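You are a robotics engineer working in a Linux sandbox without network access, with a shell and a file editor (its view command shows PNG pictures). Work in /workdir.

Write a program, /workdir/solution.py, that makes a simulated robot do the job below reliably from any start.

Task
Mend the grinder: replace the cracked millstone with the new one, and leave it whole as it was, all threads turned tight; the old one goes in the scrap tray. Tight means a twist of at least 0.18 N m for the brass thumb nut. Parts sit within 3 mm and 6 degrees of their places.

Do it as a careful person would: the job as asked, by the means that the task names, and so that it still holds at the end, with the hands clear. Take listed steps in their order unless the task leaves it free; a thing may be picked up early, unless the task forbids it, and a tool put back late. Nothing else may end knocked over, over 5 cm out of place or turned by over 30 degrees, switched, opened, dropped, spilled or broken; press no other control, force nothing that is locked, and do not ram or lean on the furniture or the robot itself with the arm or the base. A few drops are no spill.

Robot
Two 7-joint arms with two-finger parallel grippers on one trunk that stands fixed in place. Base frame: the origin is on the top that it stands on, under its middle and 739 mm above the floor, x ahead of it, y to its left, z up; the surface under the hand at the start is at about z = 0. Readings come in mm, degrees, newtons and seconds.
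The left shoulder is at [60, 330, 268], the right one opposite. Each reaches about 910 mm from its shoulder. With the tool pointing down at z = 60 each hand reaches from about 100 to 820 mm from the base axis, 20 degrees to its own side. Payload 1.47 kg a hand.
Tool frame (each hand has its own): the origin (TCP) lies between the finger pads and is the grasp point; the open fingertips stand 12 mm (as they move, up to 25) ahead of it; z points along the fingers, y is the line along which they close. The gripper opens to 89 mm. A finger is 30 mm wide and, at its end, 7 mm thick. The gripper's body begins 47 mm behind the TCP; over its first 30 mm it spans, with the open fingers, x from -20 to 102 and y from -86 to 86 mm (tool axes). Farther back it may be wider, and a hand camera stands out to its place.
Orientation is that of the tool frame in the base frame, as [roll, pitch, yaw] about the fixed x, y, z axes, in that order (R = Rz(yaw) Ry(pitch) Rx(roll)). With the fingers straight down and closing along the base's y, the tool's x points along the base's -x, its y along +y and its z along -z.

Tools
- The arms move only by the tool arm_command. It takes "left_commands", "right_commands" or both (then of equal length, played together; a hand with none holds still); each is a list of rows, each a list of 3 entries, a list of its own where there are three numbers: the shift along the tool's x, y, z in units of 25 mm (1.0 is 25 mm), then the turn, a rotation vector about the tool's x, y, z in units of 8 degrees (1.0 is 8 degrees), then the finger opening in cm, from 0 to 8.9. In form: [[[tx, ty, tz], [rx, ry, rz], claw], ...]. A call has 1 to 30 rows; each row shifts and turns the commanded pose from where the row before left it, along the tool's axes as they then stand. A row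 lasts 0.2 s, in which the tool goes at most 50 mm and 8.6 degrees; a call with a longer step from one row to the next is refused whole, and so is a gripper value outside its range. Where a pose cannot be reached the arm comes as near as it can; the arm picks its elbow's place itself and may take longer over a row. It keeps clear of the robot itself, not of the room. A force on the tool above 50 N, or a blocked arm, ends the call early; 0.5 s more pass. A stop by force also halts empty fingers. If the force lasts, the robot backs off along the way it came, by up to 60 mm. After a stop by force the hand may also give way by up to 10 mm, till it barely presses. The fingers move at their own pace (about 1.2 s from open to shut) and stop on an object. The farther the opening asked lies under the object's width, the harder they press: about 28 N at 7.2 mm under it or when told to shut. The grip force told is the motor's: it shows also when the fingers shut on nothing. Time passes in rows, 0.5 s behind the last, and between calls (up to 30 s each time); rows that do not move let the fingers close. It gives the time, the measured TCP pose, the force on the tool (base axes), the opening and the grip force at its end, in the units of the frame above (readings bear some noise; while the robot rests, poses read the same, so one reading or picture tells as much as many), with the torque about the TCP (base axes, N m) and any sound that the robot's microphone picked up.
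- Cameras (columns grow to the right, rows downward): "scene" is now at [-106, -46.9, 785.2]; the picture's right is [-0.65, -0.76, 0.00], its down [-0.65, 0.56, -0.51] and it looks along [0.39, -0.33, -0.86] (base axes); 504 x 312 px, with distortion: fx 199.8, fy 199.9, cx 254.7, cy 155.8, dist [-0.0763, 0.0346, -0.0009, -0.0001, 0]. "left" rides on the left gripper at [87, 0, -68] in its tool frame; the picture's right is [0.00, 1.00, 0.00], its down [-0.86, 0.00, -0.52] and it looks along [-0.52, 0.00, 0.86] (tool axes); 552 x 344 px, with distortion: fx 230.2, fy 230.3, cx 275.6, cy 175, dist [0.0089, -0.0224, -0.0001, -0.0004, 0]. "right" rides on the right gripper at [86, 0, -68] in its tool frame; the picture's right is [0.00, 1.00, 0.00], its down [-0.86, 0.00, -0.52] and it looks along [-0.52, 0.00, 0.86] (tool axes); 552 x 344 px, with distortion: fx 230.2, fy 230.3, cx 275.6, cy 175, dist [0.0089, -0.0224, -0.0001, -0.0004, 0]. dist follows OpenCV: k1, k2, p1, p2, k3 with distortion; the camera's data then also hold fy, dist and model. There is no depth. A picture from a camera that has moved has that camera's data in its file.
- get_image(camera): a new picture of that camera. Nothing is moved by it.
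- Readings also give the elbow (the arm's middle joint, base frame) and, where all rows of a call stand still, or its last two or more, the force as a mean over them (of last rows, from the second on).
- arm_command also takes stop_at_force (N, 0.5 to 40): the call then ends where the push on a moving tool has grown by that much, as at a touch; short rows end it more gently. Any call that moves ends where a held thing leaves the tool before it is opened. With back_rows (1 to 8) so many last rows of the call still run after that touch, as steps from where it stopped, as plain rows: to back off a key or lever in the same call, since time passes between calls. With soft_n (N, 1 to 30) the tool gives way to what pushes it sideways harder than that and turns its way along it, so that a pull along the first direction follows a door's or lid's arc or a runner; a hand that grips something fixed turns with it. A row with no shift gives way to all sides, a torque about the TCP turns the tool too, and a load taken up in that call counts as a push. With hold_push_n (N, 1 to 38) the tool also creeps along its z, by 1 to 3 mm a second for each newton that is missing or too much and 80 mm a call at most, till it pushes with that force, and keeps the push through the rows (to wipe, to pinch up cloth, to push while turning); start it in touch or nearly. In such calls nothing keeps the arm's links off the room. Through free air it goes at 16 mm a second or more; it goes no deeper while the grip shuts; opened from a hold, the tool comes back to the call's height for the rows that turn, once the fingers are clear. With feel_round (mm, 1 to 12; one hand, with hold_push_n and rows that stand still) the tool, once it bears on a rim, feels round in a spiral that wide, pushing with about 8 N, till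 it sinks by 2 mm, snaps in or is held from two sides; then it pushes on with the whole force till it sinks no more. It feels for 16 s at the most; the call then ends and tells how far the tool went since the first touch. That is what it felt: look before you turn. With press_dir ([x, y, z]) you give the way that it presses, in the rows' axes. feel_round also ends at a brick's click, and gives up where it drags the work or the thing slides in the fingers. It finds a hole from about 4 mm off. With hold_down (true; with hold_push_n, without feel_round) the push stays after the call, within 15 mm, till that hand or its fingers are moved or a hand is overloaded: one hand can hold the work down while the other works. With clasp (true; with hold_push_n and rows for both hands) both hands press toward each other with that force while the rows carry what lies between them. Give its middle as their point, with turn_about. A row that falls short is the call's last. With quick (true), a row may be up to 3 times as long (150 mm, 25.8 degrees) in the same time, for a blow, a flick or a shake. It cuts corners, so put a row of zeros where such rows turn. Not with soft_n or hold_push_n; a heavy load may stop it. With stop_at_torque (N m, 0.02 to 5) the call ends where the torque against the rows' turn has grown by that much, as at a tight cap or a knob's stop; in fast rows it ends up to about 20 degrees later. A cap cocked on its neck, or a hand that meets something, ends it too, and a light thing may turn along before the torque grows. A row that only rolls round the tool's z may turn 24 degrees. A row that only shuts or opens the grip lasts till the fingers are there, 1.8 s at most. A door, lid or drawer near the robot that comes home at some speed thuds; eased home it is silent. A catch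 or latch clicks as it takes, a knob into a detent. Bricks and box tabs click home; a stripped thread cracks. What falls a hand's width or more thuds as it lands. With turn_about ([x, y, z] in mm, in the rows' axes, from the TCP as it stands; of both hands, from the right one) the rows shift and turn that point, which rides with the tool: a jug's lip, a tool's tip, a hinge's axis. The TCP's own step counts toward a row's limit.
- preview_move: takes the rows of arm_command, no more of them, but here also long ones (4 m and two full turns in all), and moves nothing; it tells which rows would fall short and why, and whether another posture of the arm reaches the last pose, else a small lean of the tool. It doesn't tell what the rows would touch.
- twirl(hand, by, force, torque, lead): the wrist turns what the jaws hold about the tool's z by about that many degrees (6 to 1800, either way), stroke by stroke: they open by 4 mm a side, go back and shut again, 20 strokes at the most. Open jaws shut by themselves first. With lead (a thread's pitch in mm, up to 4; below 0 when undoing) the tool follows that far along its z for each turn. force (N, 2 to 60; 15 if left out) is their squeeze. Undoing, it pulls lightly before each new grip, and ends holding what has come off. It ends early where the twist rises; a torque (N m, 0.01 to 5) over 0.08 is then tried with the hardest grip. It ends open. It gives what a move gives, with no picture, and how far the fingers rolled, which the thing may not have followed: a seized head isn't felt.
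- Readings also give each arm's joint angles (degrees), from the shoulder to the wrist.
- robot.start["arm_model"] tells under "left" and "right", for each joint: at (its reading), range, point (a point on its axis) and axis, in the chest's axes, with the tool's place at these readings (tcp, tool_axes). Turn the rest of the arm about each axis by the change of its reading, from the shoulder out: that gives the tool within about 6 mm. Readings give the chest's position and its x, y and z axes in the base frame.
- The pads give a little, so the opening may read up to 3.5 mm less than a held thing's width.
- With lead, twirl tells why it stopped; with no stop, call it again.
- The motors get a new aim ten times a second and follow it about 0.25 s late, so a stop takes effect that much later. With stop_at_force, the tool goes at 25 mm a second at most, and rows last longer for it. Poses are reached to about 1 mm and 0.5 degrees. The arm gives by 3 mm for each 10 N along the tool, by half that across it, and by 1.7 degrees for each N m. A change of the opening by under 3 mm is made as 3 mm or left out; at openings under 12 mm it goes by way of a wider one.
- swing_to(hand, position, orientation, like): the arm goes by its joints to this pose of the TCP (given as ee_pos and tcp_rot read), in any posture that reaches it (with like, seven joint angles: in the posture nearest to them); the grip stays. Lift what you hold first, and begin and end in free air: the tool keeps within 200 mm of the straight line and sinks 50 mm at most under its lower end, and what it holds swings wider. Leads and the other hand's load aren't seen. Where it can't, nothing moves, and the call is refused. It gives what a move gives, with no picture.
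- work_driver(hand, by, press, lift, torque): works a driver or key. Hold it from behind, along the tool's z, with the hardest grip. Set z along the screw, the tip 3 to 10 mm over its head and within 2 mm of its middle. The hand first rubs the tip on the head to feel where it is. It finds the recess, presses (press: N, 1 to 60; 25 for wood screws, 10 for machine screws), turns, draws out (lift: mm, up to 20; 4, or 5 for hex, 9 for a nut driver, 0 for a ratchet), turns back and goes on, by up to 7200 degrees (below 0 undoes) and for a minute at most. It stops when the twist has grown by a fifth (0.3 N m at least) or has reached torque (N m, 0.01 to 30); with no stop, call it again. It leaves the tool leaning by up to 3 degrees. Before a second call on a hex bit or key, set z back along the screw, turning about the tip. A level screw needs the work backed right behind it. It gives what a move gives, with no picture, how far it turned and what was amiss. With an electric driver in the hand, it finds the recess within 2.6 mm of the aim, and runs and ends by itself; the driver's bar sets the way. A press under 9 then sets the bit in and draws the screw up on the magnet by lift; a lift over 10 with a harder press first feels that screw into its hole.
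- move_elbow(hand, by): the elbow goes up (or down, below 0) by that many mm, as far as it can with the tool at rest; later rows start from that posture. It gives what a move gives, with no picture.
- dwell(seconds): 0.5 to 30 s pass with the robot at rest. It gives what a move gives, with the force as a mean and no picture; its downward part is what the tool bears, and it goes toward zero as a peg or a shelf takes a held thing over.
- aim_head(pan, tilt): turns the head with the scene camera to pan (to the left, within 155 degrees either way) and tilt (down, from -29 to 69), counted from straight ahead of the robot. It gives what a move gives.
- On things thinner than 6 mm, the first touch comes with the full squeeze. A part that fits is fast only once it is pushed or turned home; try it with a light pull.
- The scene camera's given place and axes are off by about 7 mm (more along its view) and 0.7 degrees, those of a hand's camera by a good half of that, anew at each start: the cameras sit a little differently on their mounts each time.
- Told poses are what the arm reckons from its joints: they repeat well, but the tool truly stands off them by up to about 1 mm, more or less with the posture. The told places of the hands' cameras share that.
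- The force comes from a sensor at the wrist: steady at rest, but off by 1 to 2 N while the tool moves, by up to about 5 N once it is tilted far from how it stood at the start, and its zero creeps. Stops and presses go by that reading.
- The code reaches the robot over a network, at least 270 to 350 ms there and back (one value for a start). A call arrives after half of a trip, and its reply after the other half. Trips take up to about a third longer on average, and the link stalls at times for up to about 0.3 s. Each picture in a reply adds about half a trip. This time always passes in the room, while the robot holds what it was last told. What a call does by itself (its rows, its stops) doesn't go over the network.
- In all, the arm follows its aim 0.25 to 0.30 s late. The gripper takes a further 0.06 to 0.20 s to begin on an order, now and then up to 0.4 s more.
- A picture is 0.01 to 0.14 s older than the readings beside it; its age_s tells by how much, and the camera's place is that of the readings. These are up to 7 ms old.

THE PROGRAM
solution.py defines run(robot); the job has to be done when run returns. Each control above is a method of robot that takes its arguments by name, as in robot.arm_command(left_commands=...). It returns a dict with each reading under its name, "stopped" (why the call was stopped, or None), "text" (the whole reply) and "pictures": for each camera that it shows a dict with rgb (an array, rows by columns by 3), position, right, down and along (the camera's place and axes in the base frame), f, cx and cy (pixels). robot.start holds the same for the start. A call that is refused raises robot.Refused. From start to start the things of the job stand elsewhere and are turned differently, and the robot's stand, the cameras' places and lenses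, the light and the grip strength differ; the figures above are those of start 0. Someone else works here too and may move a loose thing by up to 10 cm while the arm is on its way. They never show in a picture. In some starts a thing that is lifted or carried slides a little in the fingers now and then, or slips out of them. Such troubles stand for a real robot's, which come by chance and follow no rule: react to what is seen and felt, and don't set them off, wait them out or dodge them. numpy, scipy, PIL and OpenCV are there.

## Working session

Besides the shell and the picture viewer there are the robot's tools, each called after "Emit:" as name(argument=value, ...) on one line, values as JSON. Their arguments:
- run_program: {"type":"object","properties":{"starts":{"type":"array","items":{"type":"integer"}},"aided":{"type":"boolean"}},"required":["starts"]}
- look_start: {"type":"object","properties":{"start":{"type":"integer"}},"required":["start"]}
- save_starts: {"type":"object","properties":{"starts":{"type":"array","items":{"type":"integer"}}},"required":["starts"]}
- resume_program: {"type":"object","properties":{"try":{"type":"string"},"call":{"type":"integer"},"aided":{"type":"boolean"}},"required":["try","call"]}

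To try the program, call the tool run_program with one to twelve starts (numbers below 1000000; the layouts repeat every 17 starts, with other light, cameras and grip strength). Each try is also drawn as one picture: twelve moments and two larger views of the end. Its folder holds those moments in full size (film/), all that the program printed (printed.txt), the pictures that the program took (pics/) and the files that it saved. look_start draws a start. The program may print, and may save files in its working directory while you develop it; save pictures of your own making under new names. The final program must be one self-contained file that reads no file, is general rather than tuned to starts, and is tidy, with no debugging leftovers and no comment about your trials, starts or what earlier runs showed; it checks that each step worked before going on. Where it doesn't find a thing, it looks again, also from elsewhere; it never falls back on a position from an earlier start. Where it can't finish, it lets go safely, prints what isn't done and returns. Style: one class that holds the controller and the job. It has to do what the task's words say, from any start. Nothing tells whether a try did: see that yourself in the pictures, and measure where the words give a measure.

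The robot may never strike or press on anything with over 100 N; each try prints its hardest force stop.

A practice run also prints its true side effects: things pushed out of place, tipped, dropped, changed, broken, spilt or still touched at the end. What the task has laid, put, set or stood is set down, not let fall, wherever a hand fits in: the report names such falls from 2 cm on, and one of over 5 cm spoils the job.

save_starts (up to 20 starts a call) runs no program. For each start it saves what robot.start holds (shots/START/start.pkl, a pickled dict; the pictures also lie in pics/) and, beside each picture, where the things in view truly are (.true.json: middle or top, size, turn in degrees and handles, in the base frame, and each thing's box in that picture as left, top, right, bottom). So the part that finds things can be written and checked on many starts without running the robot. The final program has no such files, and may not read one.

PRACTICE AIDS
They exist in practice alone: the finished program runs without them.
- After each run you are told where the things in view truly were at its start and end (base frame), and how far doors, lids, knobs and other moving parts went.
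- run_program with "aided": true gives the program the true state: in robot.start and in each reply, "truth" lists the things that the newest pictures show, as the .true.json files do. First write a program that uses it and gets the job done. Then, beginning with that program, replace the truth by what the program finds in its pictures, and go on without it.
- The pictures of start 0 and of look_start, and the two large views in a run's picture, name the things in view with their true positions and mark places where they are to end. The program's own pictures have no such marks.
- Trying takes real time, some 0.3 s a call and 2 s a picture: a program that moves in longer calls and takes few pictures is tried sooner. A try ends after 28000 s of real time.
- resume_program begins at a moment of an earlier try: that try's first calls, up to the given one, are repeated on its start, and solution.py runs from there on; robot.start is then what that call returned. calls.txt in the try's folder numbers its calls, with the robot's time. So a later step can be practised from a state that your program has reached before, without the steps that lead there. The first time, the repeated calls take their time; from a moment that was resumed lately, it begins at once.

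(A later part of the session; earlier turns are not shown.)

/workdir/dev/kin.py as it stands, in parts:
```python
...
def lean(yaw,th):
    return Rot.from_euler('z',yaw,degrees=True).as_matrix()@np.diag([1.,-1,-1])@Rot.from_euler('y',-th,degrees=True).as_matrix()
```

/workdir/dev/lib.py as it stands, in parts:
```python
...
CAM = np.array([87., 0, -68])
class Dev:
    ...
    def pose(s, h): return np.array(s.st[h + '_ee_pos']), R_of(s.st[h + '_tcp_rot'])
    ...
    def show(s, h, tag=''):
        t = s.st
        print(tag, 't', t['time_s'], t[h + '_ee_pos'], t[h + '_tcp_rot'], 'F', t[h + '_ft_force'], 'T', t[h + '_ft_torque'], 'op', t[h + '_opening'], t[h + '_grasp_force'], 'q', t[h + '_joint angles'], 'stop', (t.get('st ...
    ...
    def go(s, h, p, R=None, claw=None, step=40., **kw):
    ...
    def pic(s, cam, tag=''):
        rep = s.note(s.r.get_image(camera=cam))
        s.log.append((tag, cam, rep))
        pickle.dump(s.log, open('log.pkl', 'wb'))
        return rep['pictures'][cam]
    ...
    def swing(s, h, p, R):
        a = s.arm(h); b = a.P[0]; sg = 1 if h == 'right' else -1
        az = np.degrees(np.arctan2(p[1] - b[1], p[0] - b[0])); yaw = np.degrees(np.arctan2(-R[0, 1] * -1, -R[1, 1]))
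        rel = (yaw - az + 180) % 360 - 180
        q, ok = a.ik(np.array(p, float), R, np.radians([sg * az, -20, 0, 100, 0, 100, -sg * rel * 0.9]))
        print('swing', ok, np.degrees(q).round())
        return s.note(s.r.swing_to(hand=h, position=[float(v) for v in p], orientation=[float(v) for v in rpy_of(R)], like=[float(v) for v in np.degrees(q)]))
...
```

```bash
cd /workdir; sed -E 's/ q \[[^]]*\]//; s/stopped in row/row/; s/\(left hand\)//; s/the force on the tool changed.*/FORCE/; s/ T \[[^]]*\] op.* stop/ stop/' runs/012_start1/printed.txt | grep -v "base \[205.0, 120.0" | cut -c1-170
```

```text
swing True [-44. -21.  -0. 151.  -0.  49.  -4.]
swing True [ 47. -21. -11. 128.  19. 103.  37.]
hopper grip t 322.1 [205.3, 120.0, 193.7] [179.9, 37.5, -0.1] F [0.4, 0.0, 0.4] stop 
  off (0.8, 0) t 324.6 [206.4, 119.9, 218.6] [-179.9, 38.1, 0.0] F [0.2, -0.3, -0.8] stop 
    down t 326.8 [206.0, 120.0, 193.9] [179.4, 37.7, -0.4] F [0.6, 0.0, 0.7] stop row 1 : FORCE
   T grinder hopper [206.0, 120.0, 163.0] [58.0, 58.0, 56.0] -90.0 0 [135.0, 191.0]
  off (-1.5, 0) t 329.8 [203.9, 119.7, 218.5] [179.7, 38.0, 0.0] F [0.4, 0.2, -0.8] stop 
    down t 331.6 [204.4, 119.5, 205.3] [179.7, 38.0, 0.0] F [0.6, 0.1, 0.1] stop row 1 : FORCE
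   T grinder hopper [203.0, 119.0, 175.0] [58.0, 58.0, 56.0] -90.0 4 [145.0, 205.0]
    feel t 339.5 [206.4, 121.4, 194.4] [-180.0, 37.5, -0.3] F [0.5, -0.4, 0.7] stop row 3 : it sank and bears again, or is held from two sides; the comm
     head pan, tilt: [-10.9, 67.3]
   T grinder hopper [206.0, 121.0, 164.0] [58.0, 58.0, 56.0] -90.0 3 [134.0, 194.0]
  off (0, 3) t 342.4 [205.5, 122.5, 218.2] [-179.9, 38.1, 0.3] F [0.4, -0.1, -0.4] stop 
    down t 344.3 [205.3, 122.9, 205.6] [-179.8, 38.1, 0.3] F [0.2, 0.4, 0.5] stop row 1 : FORCE
   T grinder hopper [204.0, 123.0, 175.0] [58.0, 58.0, 56.0] -90.0 4 [146.0, 205.0]
    feel t 349.9 [206.2, 121.6, 194.0] [179.6, 37.4, 0.1] F [0.2, 0.0, 0.6] stop row 3 : it sank and bears again, or is held from two sides; the comm
     head pan, tilt: [-10.9, 67.3]
   T grinder hopper [205.0, 121.0, 164.0] [58.0, 58.0, 56.0] -90.0 3 [134.0, 194.0]
   T grinder hopper [478.0, 439.0, 28.0] [58.0, 58.0, 56.0] -90.0 0 [0.0, 56.0]
cover grip t 373.4 [204.6, 120.1, 134.1] [179.7, 37.7, 0.2] F [0.5, -0.9, -0.1] stop 
  off (0.8, 0) t 375.9 [205.9, 119.7, 158.5] [-179.4, 38.2, 0.3] F [0.1, -0.1, -2.7] stop 
    down t 378.1 [204.3, 120.5, 134.0] [179.9, 37.8, -0.2] F [0.5, -0.2, -2.5] stop row 1 : FORCE
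   T stone cover [204.0, 120.0, 116.0] [71.0, 71.0, 62.0] -90.0 0 [85.0, 147.0]
  off (-1.5, 0) t 381.1 [203.9, 120.5, 158.5] [179.8, 38.1, -0.2] F [0.4, -0.3, -2.9] stop 
    down t 383.2 [203.6, 119.9, 138.7] [-179.6, 37.8, 0.3] F [2.5, 0.1, -3.0] stop row 1 : FORCE
   T stone cover [203.0, 120.0, 121.0] [71.0, 71.0, 62.0] -90.0 4 [88.0, 155.0]
    feel t 397.3 [206.1, 118.4, 133.8] [180.0, 38.9, 1.2] F [0.5, 0.0, -2.8] stop row 3 : it sank and bears again, or is held from two sides; the comm
     head pan, tilt: [-10.9, 67.3]
   T stone cover [205.0, 119.0, 116.0] [71.0, 71.0, 62.0] -88.0 0 [85.0, 147.0]
  off (0, 3) t 400.3 [204.6, 123.5, 158.7] [-179.7, 38.0, 0.2] F [0.8, -1.4, -2.5] stop 
    down t 401.9 [204.3, 123.0, 151.9] [-179.6, 38.0, 0.3] F [0.8, -1.0, -2.9] stop row 1 : FORCE
   T stone cover [204.0, 123.0, 134.0] [71.0, 71.0, 62.0] -90.0 0 [103.0, 166.0]
    feel t 408.1 [204.7, 122.5, 138.6] [-178.9, 38.4, 0.7] F [0.4, -0.7, -2.9] stop row 3 : it sank and bears again, or is held from two sides; the comm
     head pan, tilt: [-10.9, 67.3]
   T stone cover [204.0, 123.0, 121.0] [71.0, 71.0, 62.0] -90.0 1 [89.0, 153.0]
   T stone cover [479.0, 299.0, 31.0] [71.0, 71.0, 62.0] -90.0 0 [0.0, 62.0]
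runner grip t 431.6 [205.0, 120.6, 133.0] [179.7, 37.7, -0.2] F [0.2, -0.4, -0.2] stop 
  off (1, 0) t 435.5 [206.1, 120.2, 253.5] [179.6, 38.0, -0.1] F [0.1, -0.1, -1.2] stop 
    down t 441.5 [205.8, 120.9, 133.1] [-179.8, 37.9, 0.2] F [0.3, 0.1, 0.5] stop row 4 : FORCE
   T grey runner stone [206.0, 121.0, 112.0] [58.0, 58.0, 18.0] -86.0 0 [103.0, 121.0]
  off (-2, 0) t 445.9 [202.6, 119.8, 253.7] [179.7, 38.5, -0.1] F [0.2, -0.5, -1.4] stop 
    down t 447.7 [202.6, 120.0, 239.3] [179.7, 38.0, -0.1] F [1.2, -0.3, -0.6] stop row 1 : FORCE
   T grey runner stone [202.0, 120.0, 218.0] [58.0, 58.0, 18.0] -86.0 1 [209.0, 228.0]
    feel t 452.6 [203.6, 120.0, 228.9] [179.7, 38.1, -0.1] F [0.6, -0.3, 0.3] stop row 3 : it sank and bears again, or is held from two sides; the comm
     head pan, tilt: [-10.9, 67.3]
   T grey runner stone [203.0, 120.0, 208.0] [58.0, 58.0, 18.0] -86.0 1 [199.0, 217.0]
   T grey runner stone [370.0, 369.0, 9.0] [58.0, 58.0, 18.0] -86.0 0 [0.0, 18.0]
cracked grip t 474.8 [205.4, 120.3, 119.8] [179.7, 37.9, 0.2] F [0.2, -0.2, 0.5] stop 
  off (0.7, 0) t 478.8 [206.2, 119.7, 258.6] [-179.5, 38.2, 0.2] F [0.4, -0.2, -1.2] stop 
    down t 485.7 [206.7, 120.3, 119.7] [179.8, 37.9, -0.3] F [0.5, -0.5, 0.5] stop row 4 : FORCE
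   T cracked millstone [206.0, 120.0, 94.0] [58.0, 58.0, 18.0] -89.0 0 [85.0, 103.0]
  off (-1.3, 0) t 490.3 [204.3, 119.9, 258.7] [179.8, 37.9, -0.3] F [0.4, -0.5, -1.1] stop 
    down t 494.4 [204.3, 120.2, 190.7] [-179.7, 37.9, 0.2] F [1.1, -0.9, -1.2] stop row 3 : FORCE
   T cracked millstone [204.0, 120.0, 165.0] [58.0, 58.0, 18.0] -89.0 0 [156.0, 174.0]
    feel t 507.8 [204.3, 120.2, 152.7] [-179.6, 38.1, 0.3] F [4.1, -1.2, 0.2] stop 
     chest axes: [[1.0, 0.0, 0.0], [0.0, 1.0, 0.0], [0.0, 0.0, 1.0]]
   T cracked millstone [204.0, 120.0, 127.0] [58.0, 58.0, 18.0] -88.0 1 [118.0, 136.0]
  off (0, 2) t 512.0 [205.7, 122.4, 258.6] [179.6, 38.1, -0.2] F [0.2, -0.3, -1.2] stop 
    down t 513.9 [205.4, 122.2, 244.2] [179.6, 38.1, -0.2] F [0.1, -0.5, -1.0] stop row 1 : FORCE
   T cracked millstone [205.0, 122.0, 219.0] [58.0, 58.0, 18.0] -88.0 0 [210.0, 228.0]
    feel t 518.1 [205.3, 122.1, 233.8] [179.3, 38.1, -0.4] F [0.4, -1.0, 0.2] stop row 3 : it sank and bears again, or is held from two sides; the comm
     head pan, tilt: [-10.9, 67.3]
   T cracked millstone [205.0, 122.0, 208.0] [58.0, 58.0, 18.0] -88.0 0 [199.0, 217.0]
  off (3.5, 0) t 521.2 [208.9, 120.2, 259.3] [180.0, 38.0, 0.0] F [0.3, -0.6, -1.2] stop 
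    down t 523.0 [208.8, 119.9, 244.5] [180.0, 38.0, 0.0] F [0.2, -0.6, -1.2] stop row 1 : FORCE
   T cracked millstone [208.0, 120.0, 219.0] [58.0, 58.0, 18.0] -88.0 5 [208.0, 230.0]
    feel t 533.1 [206.0, 119.8, 196.4] [-179.7, 39.2, 0.1] F [0.1, -0.4, -1.3] stop 
     chest axes: [[1.0, 0.0, 0.0], [0.0, 1.0, 0.0], [0.0, 0.0, 1.0]]
   T cracked millstone [205.0, 120.0, 171.0] [58.0, 58.0, 18.0] -88.0 6 [159.0, 183.0]
   T cracked millstone [370.0, 238.0, 9.0] [58.0, 58.0, 18.0] -88.0 0 [0.0, 18.0]
```

```bash
cd /workdir; ls; ls dev runs; cat dev/kin.py; cat dev/lib.py; cat dev/rect.py; cat dev/ml.py
```

```text
dev
pics
runs
shots
solution.py
start0
view
dev:
e1.py
e2.py
e3.py
e4.py
e5.py
e6.py
e7.py
k1.py
kin.py
lib.py
ml.py
mont.py
rect.py

runs:
002_start1
003_start1
004_start1
005_start1
006_start1
007_start1
008_start1
009_start1
010_start1
011_start1
012_start1
import numpy as np
from scipy.spatial.transform import Rotation as Rot
def rodr(a,t):
    K=np.array([[0,-a[2],a[1]],[a[2],0,-a[0]],[-a[1],a[0],0]])
    return np.eye(3)+np.sin(t)*K+(1-np.cos(t))*K@K
class Arm:
    def __init__(s,m,chest):
        s.at=np.radians(m['at']); s.rng=np.radians(m['range']); s.P=np.array(m['point'])+chest
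        s.A=np.array(m['axis']); s.A/=np.linalg.norm(s.A,axis=1)[:,None]
        s.tcp=np.array(m['tcp'])+chest; s.R=Rot.from_matrix(np.array(m['tool_axes']).T).as_matrix()
    def fk(s,q):
        R=np.eye(3); t=np.zeros(3); P=[];A=[]
        for i in range(7):
            P.append(R@s.P[i]+t); A.append(R@s.A[i])
            Q=rodr(s.A[i],q[i]-s.at[i]); t=t+R@(s.P[i]-Q@s.P[i]); R=R@Q
        return R@s.tcp+t,R@s.R,np.array(P),np.array(A)
    def ik(s,p,R,q,it=60):
        q=q.copy()
        for k in range(it):
            pp,RR,P,A=s.fk(q)
            e=np.r_[(p-pp)/300,Rot.from_matrix(R@RR.T).as_rotvec()]
            if np.abs(e).max()<1e-3 and k>10: return q,True
            J=np.vstack([np.cross(A,pp-P).T/300,A.T])
            Ji=J.T@np.linalg.inv(J@J.T+1e-3*np.eye(6))
            mid=s.rng.mean(1); hw=(s.rng[:,1]-s.rng[:,0])/2
            g=-((q-mid)/hw)**5*0.3; g[2]-=0.1*q[2]
            dq=Ji@e+(np.eye(7)-np.linalg.pinv(J)@J)@g*(k<it-15)
            dq*=min(1,0.4/np.abs(dq).max()); q=np.clip(q+dq,s.rng[:,0],s.rng[:,1])
        return q,np.abs(e).max()<3e-3
def lean(yaw,th):
    return Rot.from_euler('z',yaw,degrees=True).as_matrix()@np.diag([1.,-1,-1])@Rot.from_euler('y',-th,degrees=True).as_matrix()
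import numpy as np, pickle, time
from scipy.spatial.transform import Rotation as Rot

def R_of(rpy): return Rot.from_euler('xyz', rpy, degrees=True).as_matrix()
def rpy_of(R): return Rot.from_matrix(R).as_euler('xyz', degrees=True)
def down(yaw, lean=0.0):
    """Tool down; yaw is the base direction of the tool's x (the camera side)."""
    return Rot.from_euler('z', yaw, degrees=True).as_matrix() @ np.diag([1., -1., -1.]) @ Rot.from_euler('y', lean, degrees=True).as_matrix()
CAM = np.array([87., 0, -68])

class Dev:
    def __init__(s, robot):
        s.r = robot; s.st = robot.start; s.n = 0; s.log = []
        s.claw = {h: s.st[h + '_opening'] / 10 for h in ('left', 'right')}
    def pose(s, h): return np.array(s.st[h + '_ee_pos']), R_of(s.st[h + '_tcp_rot'])
    def note(s, rep, tag=''):
        s.st = {**s.st, **rep}
        return rep
    def show(s, h, tag=''):
        t = s.st
        print(tag, 't', t['time_s'], t[h + '_ee_pos'], t[h + '_tcp_rot'], 'F', t[h + '_ft_force'], 'T', t[h + '_ft_torque'], 'op', t[h + '_opening'], t[h + '_grasp_force'], 'q', t[h + '_joint angles'], 'stop', (t.get('stopped') or '')[:90])
    def rows(s, h, p, R, claw=None, step=40., ang=8.):
        p0, R0 = s.pose(h)
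        claw = s.claw[h] if claw is None else claw
        claw = min(8.9, claw)
        rv = Rot.from_matrix(R0.T @ R).as_rotvec(degrees=True)
        n = int(max(1, np.ceil(np.linalg.norm(p - p0) / step), np.ceil(np.linalg.norm(rv) / ang)))
        out = []
        for i in range(n):
            Ri = R0 @ Rot.from_rotvec(rv * i / n, degrees=True).as_matrix()
            out.append([list(Ri.T @ (p - p0) / n / 25), list(rv / n / 8), claw])
        return out
    def go(s, h, p, R=None, claw=None, step=40., **kw):
        p = np.array(p, float)
        R = s.pose(h)[1] if R is None else R
        rows = s.rows(h, p, R, claw, step)
        if claw is not None: s.claw[h] = claw
        for i in range(0, len(rows), 30):
            rep = s.note(s.r.arm_command(**{h + '_commands': rows[i:i + 30]}, **kw))
            if rep['stopped']: break
        return rep
    def grip(s, h, mm):
        s.claw[h] = mm / 10
        return s.note(s.r.arm_command(**{h + '_commands': [[[0, 0, 0], [0, 0, 0], mm / 10]]}))
    def pic(s, cam, tag=''):
        rep = s.note(s.r.get_image(camera=cam))
        s.log.append((tag, cam, rep))
        pickle.dump(s.log, open('log.pkl', 'wb'))
        return rep['pictures'][cam]
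    def look(s, h, campos, target, up=(0, 0, 1)):
        """Pose with the camera at campos looking at target; the tool's z points as far down as it can."""
        a = np.array(target, float) - campos; a /= np.linalg.norm(a)
        d = np.array(up, float) - a * (a @ np.array(up, float)); d /= np.linalg.norm(d)
        Cw = np.stack([np.cross(d, a), d, a], 1)
        Ct = np.array([[0, 1, 0], [-0.856, 0, -0.517], [-0.517, 0, 0.856]]).T
        R = Rot.from_matrix(Cw @ Ct.T).as_matrix()
        return np.array(campos) - R @ CAM, R
    def arm(s, h):
        if not hasattr(s, 'arms'): s.arms = {k: Arm(s.r.start["arm_model"][k], np.array(s.st['chest position'])) for k in ('left', 'right')}
        return s.arms[h]
    def swing(s, h, p, R):
        a = s.arm(h); b = a.P[0]; sg = 1 if h == 'right' else -1
        az = np.degrees(np.arctan2(p[1] - b[1], p[0] - b[0])); yaw = np.degrees(np.arctan2(-R[0, 1] * -1, -R[1, 1]))
        rel = (yaw - az + 180) % 360 - 180
        q, ok = a.ik(np.array(p, float), R, np.radians([sg * az, -20, 0, 100, 0, 100, -sg * rel * 0.9]))
        print('swing', ok, np.degrees(q).round())
        return s.note(s.r.swing_to(hand=h, position=[float(v) for v in p], orientation=[float(v) for v in rpy_of(R)], like=[float(v) for v in np.degrees(q)]))
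    def truth(s, names=None):
        for t in s.st.get('truth', []):
            if names is None or any(n in t['name'] for n in names): print('   T', t['name'], t.get('centre'), t['size'], t['yaw'], t.get('tilt'), t.get('foot_top_z'))
    def extra(s):
        keys = ('left_', 'right_', 'chest', 'head', 'time_s', 'truth')
        print('   X', [l for l in s.st['text'].split('\n') if not l.startswith(keys)])
    def fine(s, h, p, R, claw=None, tol=0.25, step=40.):
        for k in range(3):
            rows = s.rows(h, np.array(p, float), R, claw, step)
            if claw is not None: s.claw[h] = claw
            rows += [[[0, 0, 0], [0, 0, 0], rows[-1][2]]] * 2
            for i in range(0, len(rows), 30): rep = s.note(s.r.arm_command(**{h + '_commands': rows[i:i + 30]}))
            e = s.pose(h)[0] - p
            a = np.degrees(Rot.from_matrix(s.pose(h)[1].T @ R).magnitude())
            print('      fine', k, e.round(2), round(a, 2), rep['stopped'])
            if np.linalg.norm(e) < tol or rep['stopped']: break
import pickle,cv2,numpy as np,sys
def proj(p,X):
    d=X-p['position']; z=d@p['along']; x=d@p['right']/z; y=d@p['down']/z
    k1,k2,p1,p2,k3=p['dist']; r2=x*x+y*y; s=1+r2*(k1+r2*(k2+r2*k3))
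    return np.stack([p['f']*(x*s+2*p1*x*y+p2*(r2+2*x*x))+p['cx'],p['fy']*(y*s+p1*(r2+2*y*y)+2*p2*x*y)+p['cy']],-1)
def plane(p,o,u,v,ur,vr,sc=5,gam=0.7):
    a,b=np.meshgrid(np.arange(ur[0],ur[1],1/sc),np.arange(vr[1],vr[0],-1/sc))
    q=proj(p,np.array(o)+a[...,None]*np.array(u)+b[...,None]*np.array(v)).astype(np.float32)
    im=cv2.remap(p['rgb'],q[...,0],q[...,1],cv2.INTER_CUBIC); im=(255*(im/255.)**gam).astype(np.uint8)[...,::-1].copy()
    for t in range(int(np.ceil(vr[0]/10)*10),vr[1],10):
        y=int((vr[1]-t)*sc); cv2.line(im,(0,y),(12,y),(255,0,0),1); cv2.putText(im,str(t),(13,y+4),0,0.35,(255,0,0),1)
    for t in range(int(np.ceil(ur[0]/10)*10),ur[1],10):
        x=int((t-ur[0])*sc); cv2.line(im,(x,0),(x,12),(255,0,0),1); cv2.putText(im,str(t),(x-8,22),0,0.35,(255,0,0),1)
    return im
if __name__=='__main__':
    l=pickle.load(open('runs/010_start1/log.pkl','rb')); P=lambda i:l[i][2]['pictures'][l[i][1]]
    g=[205,120,0]; Y=[0,1,0]; Z=[0,0,1]
    a=[plane(P(9),g,Y,Z,(-45,45),(180,300)),plane(P(19),g,Y,Z,(-45,45),(180,300)),plane(P(45),g,Y,Z,(-25,25),(110,230)),plane(P(46),g,Y,Z,(-60,60),(0,120))]
    l9=pickle.load(open('runs/009_start1/log.pkl','rb')); P9=lambda i:l9[i][2]['pictures'][l9[i][1]]
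    b=[plane(P9(3),g,[0,-1,0],Z,(-35,95),(130,250)),plane(P(2),[420,419,12],[.966,.259,0],[-.259,.966,0],(-55,65),(-60,60)),plane(P(33),[329,330,18],Y,[-1,0,0],(-50,50),(-60,60))]
    cv2.imwrite('view/b.png',np.vstack([np.hstack(a),np.hstack(b)]))
import sys,pickle,cv2,numpy as np
run=sys.argv[1]; cols=int(sys.argv[2]); sc=float(sys.argv[3]); idx=[int(i) for i in sys.argv[4].split(',')] if len(sys.argv)>4 else None
l=pickle.load(open(f'runs/{run}/log.pkl','rb'))
if idx is None: print([(i,t,c) for i,(t,c,r) in enumerate(l)]); sys.exit()
ims=[]
for i in idx:
    t,c,r=l[i]; im=r['pictures'][c]['rgb'][::-1,::-1,::-1].copy()
    im=cv2.resize(im,None,fx=sc,fy=sc,interpolation=cv2.INTER_CUBIC); cv2.putText(im,f'{i} {t} {c}',(4,14),0,0.5,(0,255,255),1); ims.append(im)
while len(ims)%cols: ims.append(np.zeros_like(ims[0]))
cv2.imwrite('view/b.png',np.vstack([np.hstack(ims[i:i+cols]) for i in range(0,len(ims),cols)]))
```

```bash
cd /workdir; cat shots/1/pics/000_scene.true.json | head -150; ls shots/1/pics; cat shots/1/pics/000_left.json
```

```text
{"time_s": 0.0, "things": [{"name": "new millstone", "centre": [279.0, -9.0, 9.0], "size": [58.0, 58.0, 18.0], "yaw": -13.0, "tilt": 0, "foot_top_z": [0.0, 18.0], "box": [229, 141, 244, 156]}, {"name": "grey runner stone", "centre": [205.0, 120.0, 112.0], "size": [58.0, 58.0, 18.0], "yaw": -90.0, "tilt": 0, "foot_top_z": [103.0, 121.0]}, {"name": "stone cover", "centre": [205.0, 120.0, 116.0], "size": [71.0, 71.0, 62.0], "yaw": -90.0, "tilt": 0, "foot_top_z": [85.0, 147.0], "box": [188, 152, 212, 174]}, {"name": "grinder hopper", "centre": [205.0, 120.0, 163.0], "size": [58.0, 58.0, 56.0], "yaw": -90.0, "tilt": 0, "foot_top_z": [135.0, 191.0], "box": [184, 143, 205, 164]}, {"name": "grinder crank", "centre": [205.0, 82.0, 219.0],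 "size": [94.0, 22.0, 40.0], "yaw": -90.0, "tilt": 0, "foot_top_z": [199.0, 239.0], "box": [190, 137, 220, 154]}, {"name": "brass thumb nut", "centre": [205.0, 120.0, 219.0], "size": [28.0, 28.0, 16.0], "yaw": -90.0, "tilt": 0, "foot_top_z": [211.0, 227.0], "box": [186, 142, 196, 152]}, {"name": "scrap", "top": [186.0, -175.0, 4.0], "size": [124.0, 104.0], "yaw": -106.0}, {"name": "grinder leaflet", "centre": [545.0, -140.0, 133.0], "size": [420.0, 193.0, 265.0], "yaw": -102.0, "tilt": 0, "foot_top_z": [0.0, 265.0], "box": [197, 31, 315, 110]}, {"name": "grinder base", "centre": [205.0, 120.0, 109.0], "size": [140.0, 140.0, 218.0], "yaw": -90.0, "tilt": 0, "foot_top_z": [0.0, 218.0], "box": [186, 151, 227, 193]}, {"name": "scrap tray", "centre": [186.0, -175.0, 11.0], "size": [130.0, 110.0, 22.0], "yaw": -106.0, "tilt": 0, "foot_top_z": [0.0, 22.0], "box": [266, 147, 300, 177]}]}000_left.json
000_left.png
000_left.true.json
000_right.json
000_right.png
000_right.true.json
000_scene.json
000_scene.png
000_scene.true.json
{"position": [251.1, 197.7, 481.2], "right": [-0.0026, 1.0, -0.0018], "down": [0.857, 0.0032, 0.5153], "along": [0.5153, -0.0002, -0.857], "f": 230.2, "cx": 275.6, "cy": 175.0, "fy": 230.3, "dist": [0.0089, -0.0224, -0.0001, -0.0004, 0], "model": "radial", "age_s": 0.1}
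```

View /workdir/start0/pics/000_scene.png

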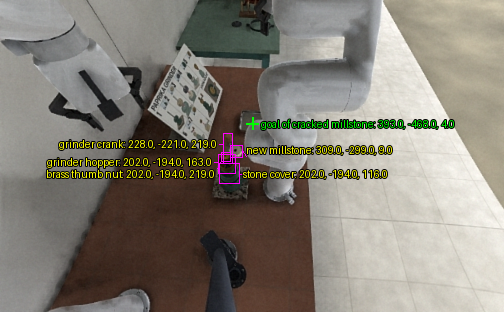

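```bash
cd /workdir; cat > dev/lay.py <<'E'
import json,pickle,numpy as np,cv2
ims=[]
for s in range(17):
    t=json.load(open(f'shots/{s}/pics/000_scene.true.json'))['things']
    for c in ('left','right'):
        for x in json.load(open(f'shots/{s}/pics/000_{c}.true.json'))['things']:
            if x['name'] not in [y['name'] for y in t]: t.append(x)
    d={x['name']:x for x in t}
    st=pickle.load(open(f'shots/{s}/start.pkl','rb'))
    g=lambda n:(d[n]['centre'][:2],d[n]['yaw']) if n in d else None
    print(s,'base',g('grinder base'),'new',g('new millstone'),'tray',g('scrap tray'),'leaf',g('grinder leaflet'),[n for n in d if not any(k in n for k in ('grinder','stone','nut','scrap'))], st['left_ee_pos'],st['right_ee_pos'],st['head pan, tilt'])
    im=np.full((500,400,3),255,np.uint8)
    P=lambda x,y:(int(200-y*0.3),int(400-x*0.3))
    for n,col in (('grinder base',(0,150,0)),('scrap tray',(100,100,100)),('grinder leaflet',(0,0,255)),('new millstone',(0,180,220)),('grinder crank',(0,0,0))):
        if n in d:
            x=d[n]; b=cv2.boxPoints(((x['centre'][0],x['centre'][1]),tuple(x['size'][:2]),x['yaw']))
            cv2.polylines(im,[np.array([P(*p) for p in b])],True,col,1)
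    for y in (330,-330): cv2.circle(im,P(60,y),20,(255,0,0),1)
    cv2.circle(im,P(0,0),12,(255,0,0),1); cv2.putText(im,str(s),(5,200),0,0.7,(0,0,0),1)
    im=im[150:450].copy(); cv2.rectangle(im,(0,0),(399,299),(0,0,0),1)
    ims.append(im)
ims+= [ims[0]*0]*3
cv2.imwrite('view/b.png',np.vstack([np.hstack(ims[i:i+4]) for i in range(0,20,4)]))
E
python dev/lay.py
```

```text
0 base None new ([309.0, -299.0], 163.0) tray None leaf None [] [319.5, -20.0, 458.2] [344.1, -530.0, 468.8] [-40.9, 59.4]
1 base ([205.0, 120.0], -90.0) new ([279.0, -9.0], -13.0) tray ([186.0, -175.0], -106.0) leaf ([545.0, -140.0], -102.0) [] [338.6, 196.9, 413.0] [380.2, -92.4, 380.4] [-10.9, 67.3]
2 base None new ([276.0, -345.0], -131.0) tray ([357.0, -482.0], -43.0) leaf ([591.0, -289.0], -41.0) [] [391.8, -2.9, 390.3] [296.1, -410.5, 402.6] [-32.0, 59.6]
3 base None new ([375.0, -282.0], -149.0) tray ([254.0, -442.0], 174.0) leaf ([525.0, -161.0], -44.0) [] [318.8, -31.5, 456.8] [392.5, -492.7, 402.5] [-38.6, 57.1]
4 base ([201.0, -124.0], -45.0) new ([424.0, -214.0], 140.0) tray ([302.0, -368.0], -38.0) leaf ([623.0, -106.0], -51.0) [] [392.1, -2.6, 416.1] [365.6, -430.4, 439.9] [-34.8, 59.7]
5 base ([201.0, -124.0], -45.0) new ([128.0, -238.0], -30.0) tray ([407.0, -432.0], -53.0) leaf None [] [319.5, -23.9, 426.4] [420.1, -457.6, 411.3] [-24.1, 60.6]
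6 base ([255.0, -130.0], -90.0) new ([275.0, -281.0], -27.0) tray ([257.0, -450.0], -89.0) leaf ([525.0, -423.0], -87.0) [] [320.1, -13.0, 451.3] [425.2, -479.1, 375.4] [-37.4, 59.4]
7 base None new ([195.0, -338.0], -61.0) tray ([326.0, -490.0], -29.0) leaf ([507.0, -252.0], -40.0) [] [319.6, -24.0, 431.4] [452.4, -472.1, 383.9] [-36.7, 59.7]
8 base ([265.0, 131.0], 45.0) new ([424.0, 77.0], 84.0) tray None leaf ([350.0, 543.0], 60.0) [] [214.5, 699.5, 388.0] [320.2, 15.5, 457.8] [25.7, 57.8]
9 base ([201.0, -124.0], -45.0) new ([300.0, -195.0], 137.0) tray None leaf ([576.0, -202.0], -32.0) [] [317.5, -41.6, 404.3] [328.9, -490.8, 444.9] [-33.2, 60.9]
10 base None new ([247.0, -355.0], -19.0) tray None leaf None [] [318.3, -36.8, 463.5] [347.0, -536.1, 457.3] [-18.6, 57.7]
11 base None new ([161.0, -21.0], -91.0) tray ([281.0, -206.0], -94.0) leaf ([537.0, -118.0], -99.0) [] [348.3, 178.7, 474.8] [368.6, -131.8, 419.3] [-17.8, 66.0]
12 base ([155.0, 170.0], -90.0) new ([147.0, 29.0], 1.0) tray None leaf ([515.0, -77.0], -91.0) [] [346.0, 404.3, 430.0] [390.6, 26.8, 380.0] [10.4, 64.1]
13 base None new ([267.0, -45.0], -120.0) tray None leaf ([535.0, -81.0], -92.0) [] [328.8, 212.4, 472.6] [374.9, -112.9, 424.8] [-13.7, 67.5]
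14 base None new ([343.0, -182.0], 113.0) tray None leaf None [] [319.2, -29.8, 480.9] [313.9, -411.4, 448.2] [-50.4, 57.7]
15 base ([166.0, -88.0], -45.0) new ([214.0, -239.0], 153.0) tray None leaf None [] [317.8, -42.8, 432.8] [384.6, -449.5, 458.4] [-49.5, 68.3]
16 base None new ([202.0, 16.0], -159.0) tray None leaf ([500.0, -70.0], -98.0) [] [418.6, 478.8, 425.6] [391.4, 13.2, 427.6] [-5.3, 70.9]
```

View /workdir/view/b.png

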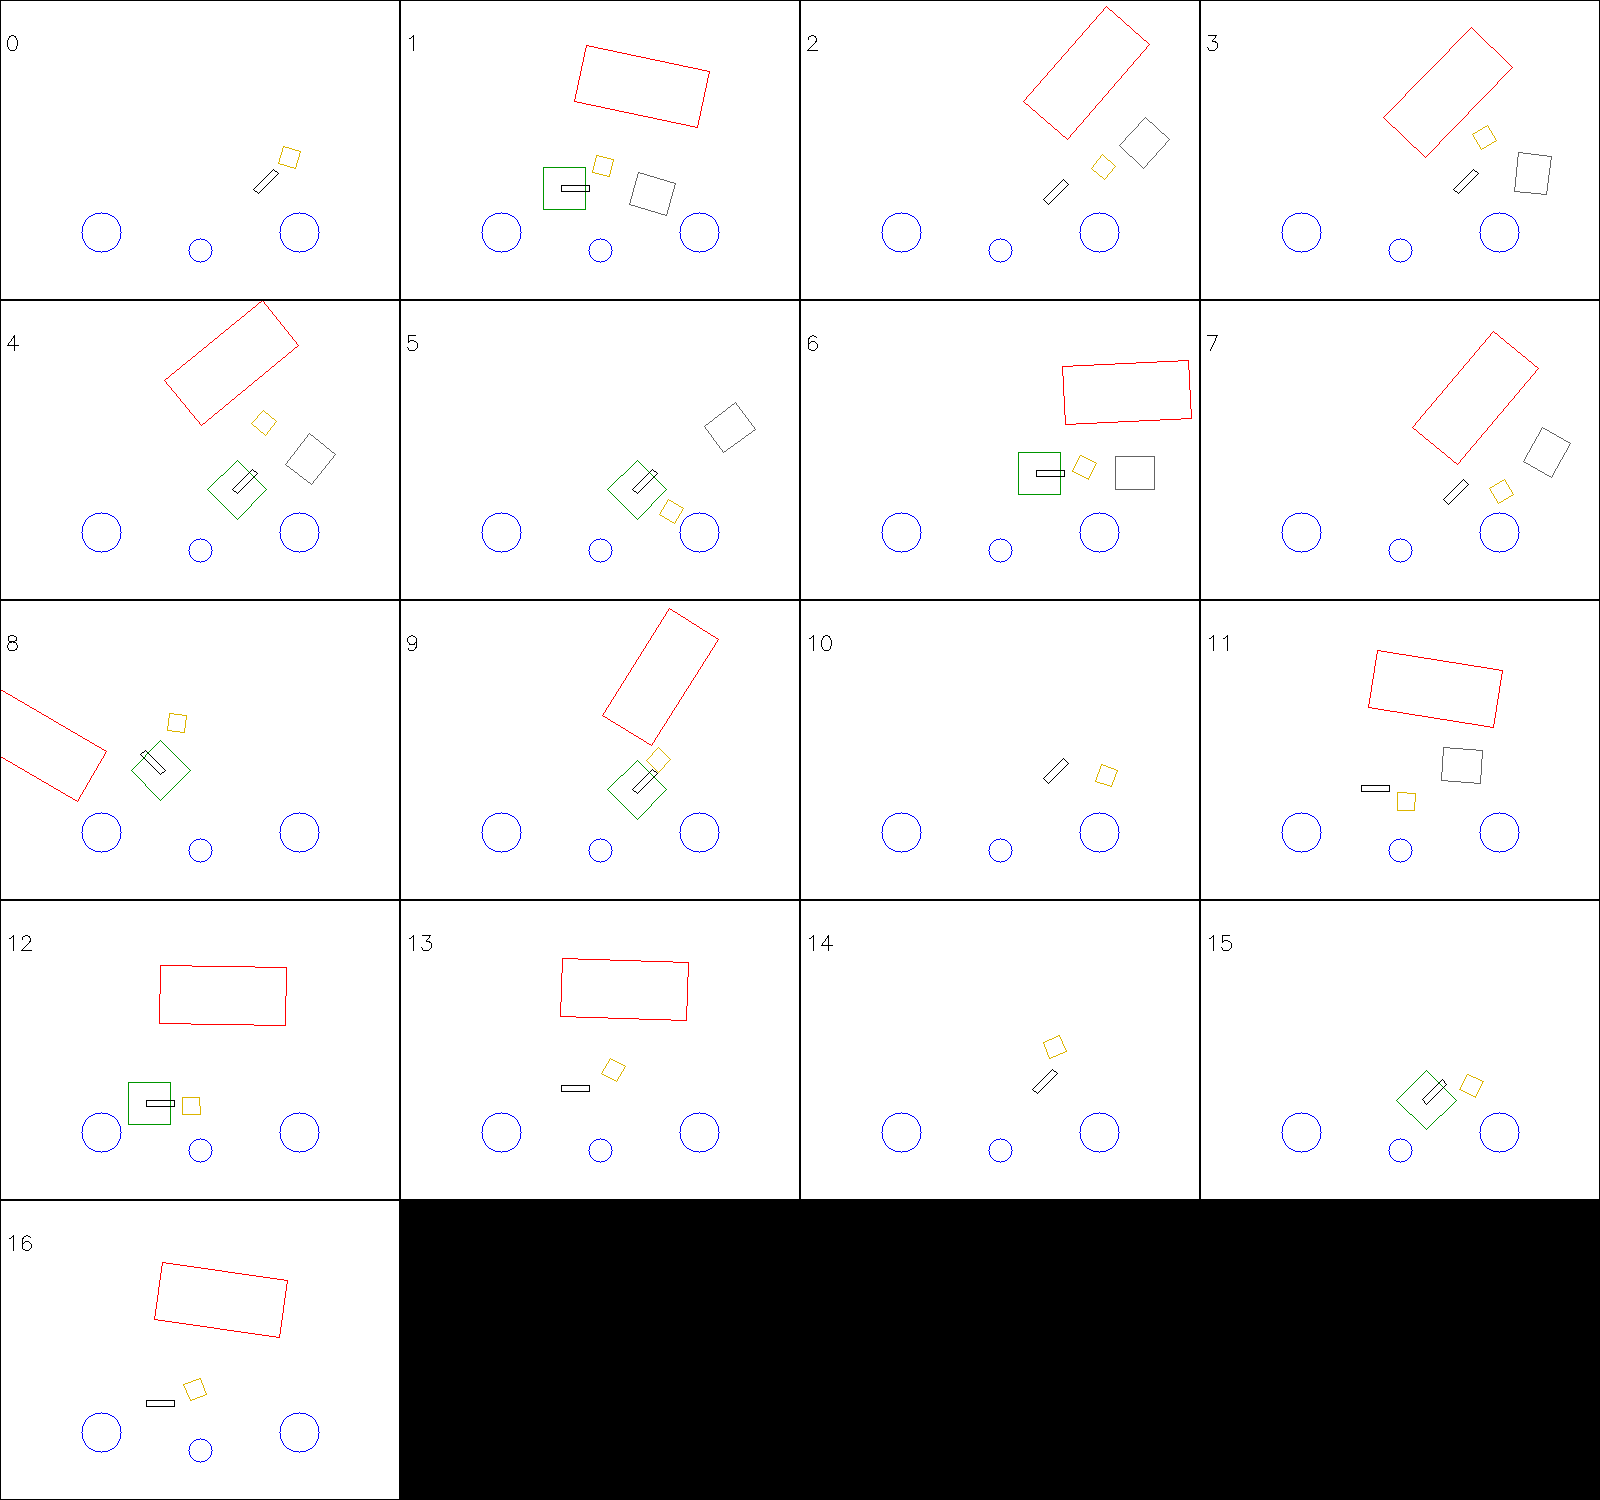

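```bash
cd /workdir; cat > dev/e8.py <<'E'
def run(robot):
    d = Dev(robot)
    B = {'left': np.array([60., 330]), 'right': np.array([60., -330])}
    d.log.append(('start', 'scene', {k: v for k, v in robot.start.items()}))
    rows = {}
    for h in B:
        p, _ = d.pose(h); az = np.arctan2(p[1] - B[h][1], p[0] - B[h][0])
        d.go(h, [B[h][0] + 290 * np.cos(az), B[h][1] + 290 * np.sin(az), 600], lean(np.degrees(az), -31))
        d.show(h, 'survey')
    T = {}
    for c in ('left', 'right', 'scene'):
        d.pic(c, 'survey')
        for t in d.st['truth']: T[t['name']] = t
    print({k: (v.get('centre'), v['yaw']) for k, v in T.items()})
    g = np.array([T[k] for k in ('brass thumb nut', 'grinder hopper', 'stone cover', 'grinder base') if k in T][0]['centre'][:2])
    h = min(B, key=lambda k: np.linalg.norm(g - B[k]))
    az = np.degrees(np.arctan2(*(g - B[h])[::-1]))
    try:
        R = lean(az, -31); d.swing(h, np.r_[g, 420] - R @ CAM, R); d.show(h, 'top'); d.pic(h, 'top')
        for rel in (0, 75, -75):
            d.go(h, np.r_[g, 280], lean(az + rel, 0)); d.show(h, 'cal'); d.pic(h, 'cal%d' % rel)
        d.go(h, np.r_[g, 320], lean(az, 0))
        d.go(h, np.r_[g, 300], lean(az, 30)); d.show(h, 'lean'); d.pic(h, 'lean')
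        d.go(h, np.r_[g, 330], lean(az, 0))
        for n in ('new millstone', 'scrap tray'):
            if n not in T: continue
            c = np.array(T[n]['centre'][:2]); k = min(B, key=lambda k: np.linalg.norm(c - B[k]) - 200 * (k == h))
            a = np.arctan2(*(c - B[k])[::-1]); r = max(250, np.linalg.norm(c - B[k]))
            R = lean(np.degrees(a), -20)
            d.swing(k, np.r_[B[k] + r * np.array([np.cos(a), np.sin(a)]), 430] - R @ CAM, R); d.show(k, n); d.pic(k, n)
    except robot.Refused as e:
        print('refused', e)
E
cat dev/kin.py dev/lib.py dev/e8.py > solution.py
```

```text
(no output)
```

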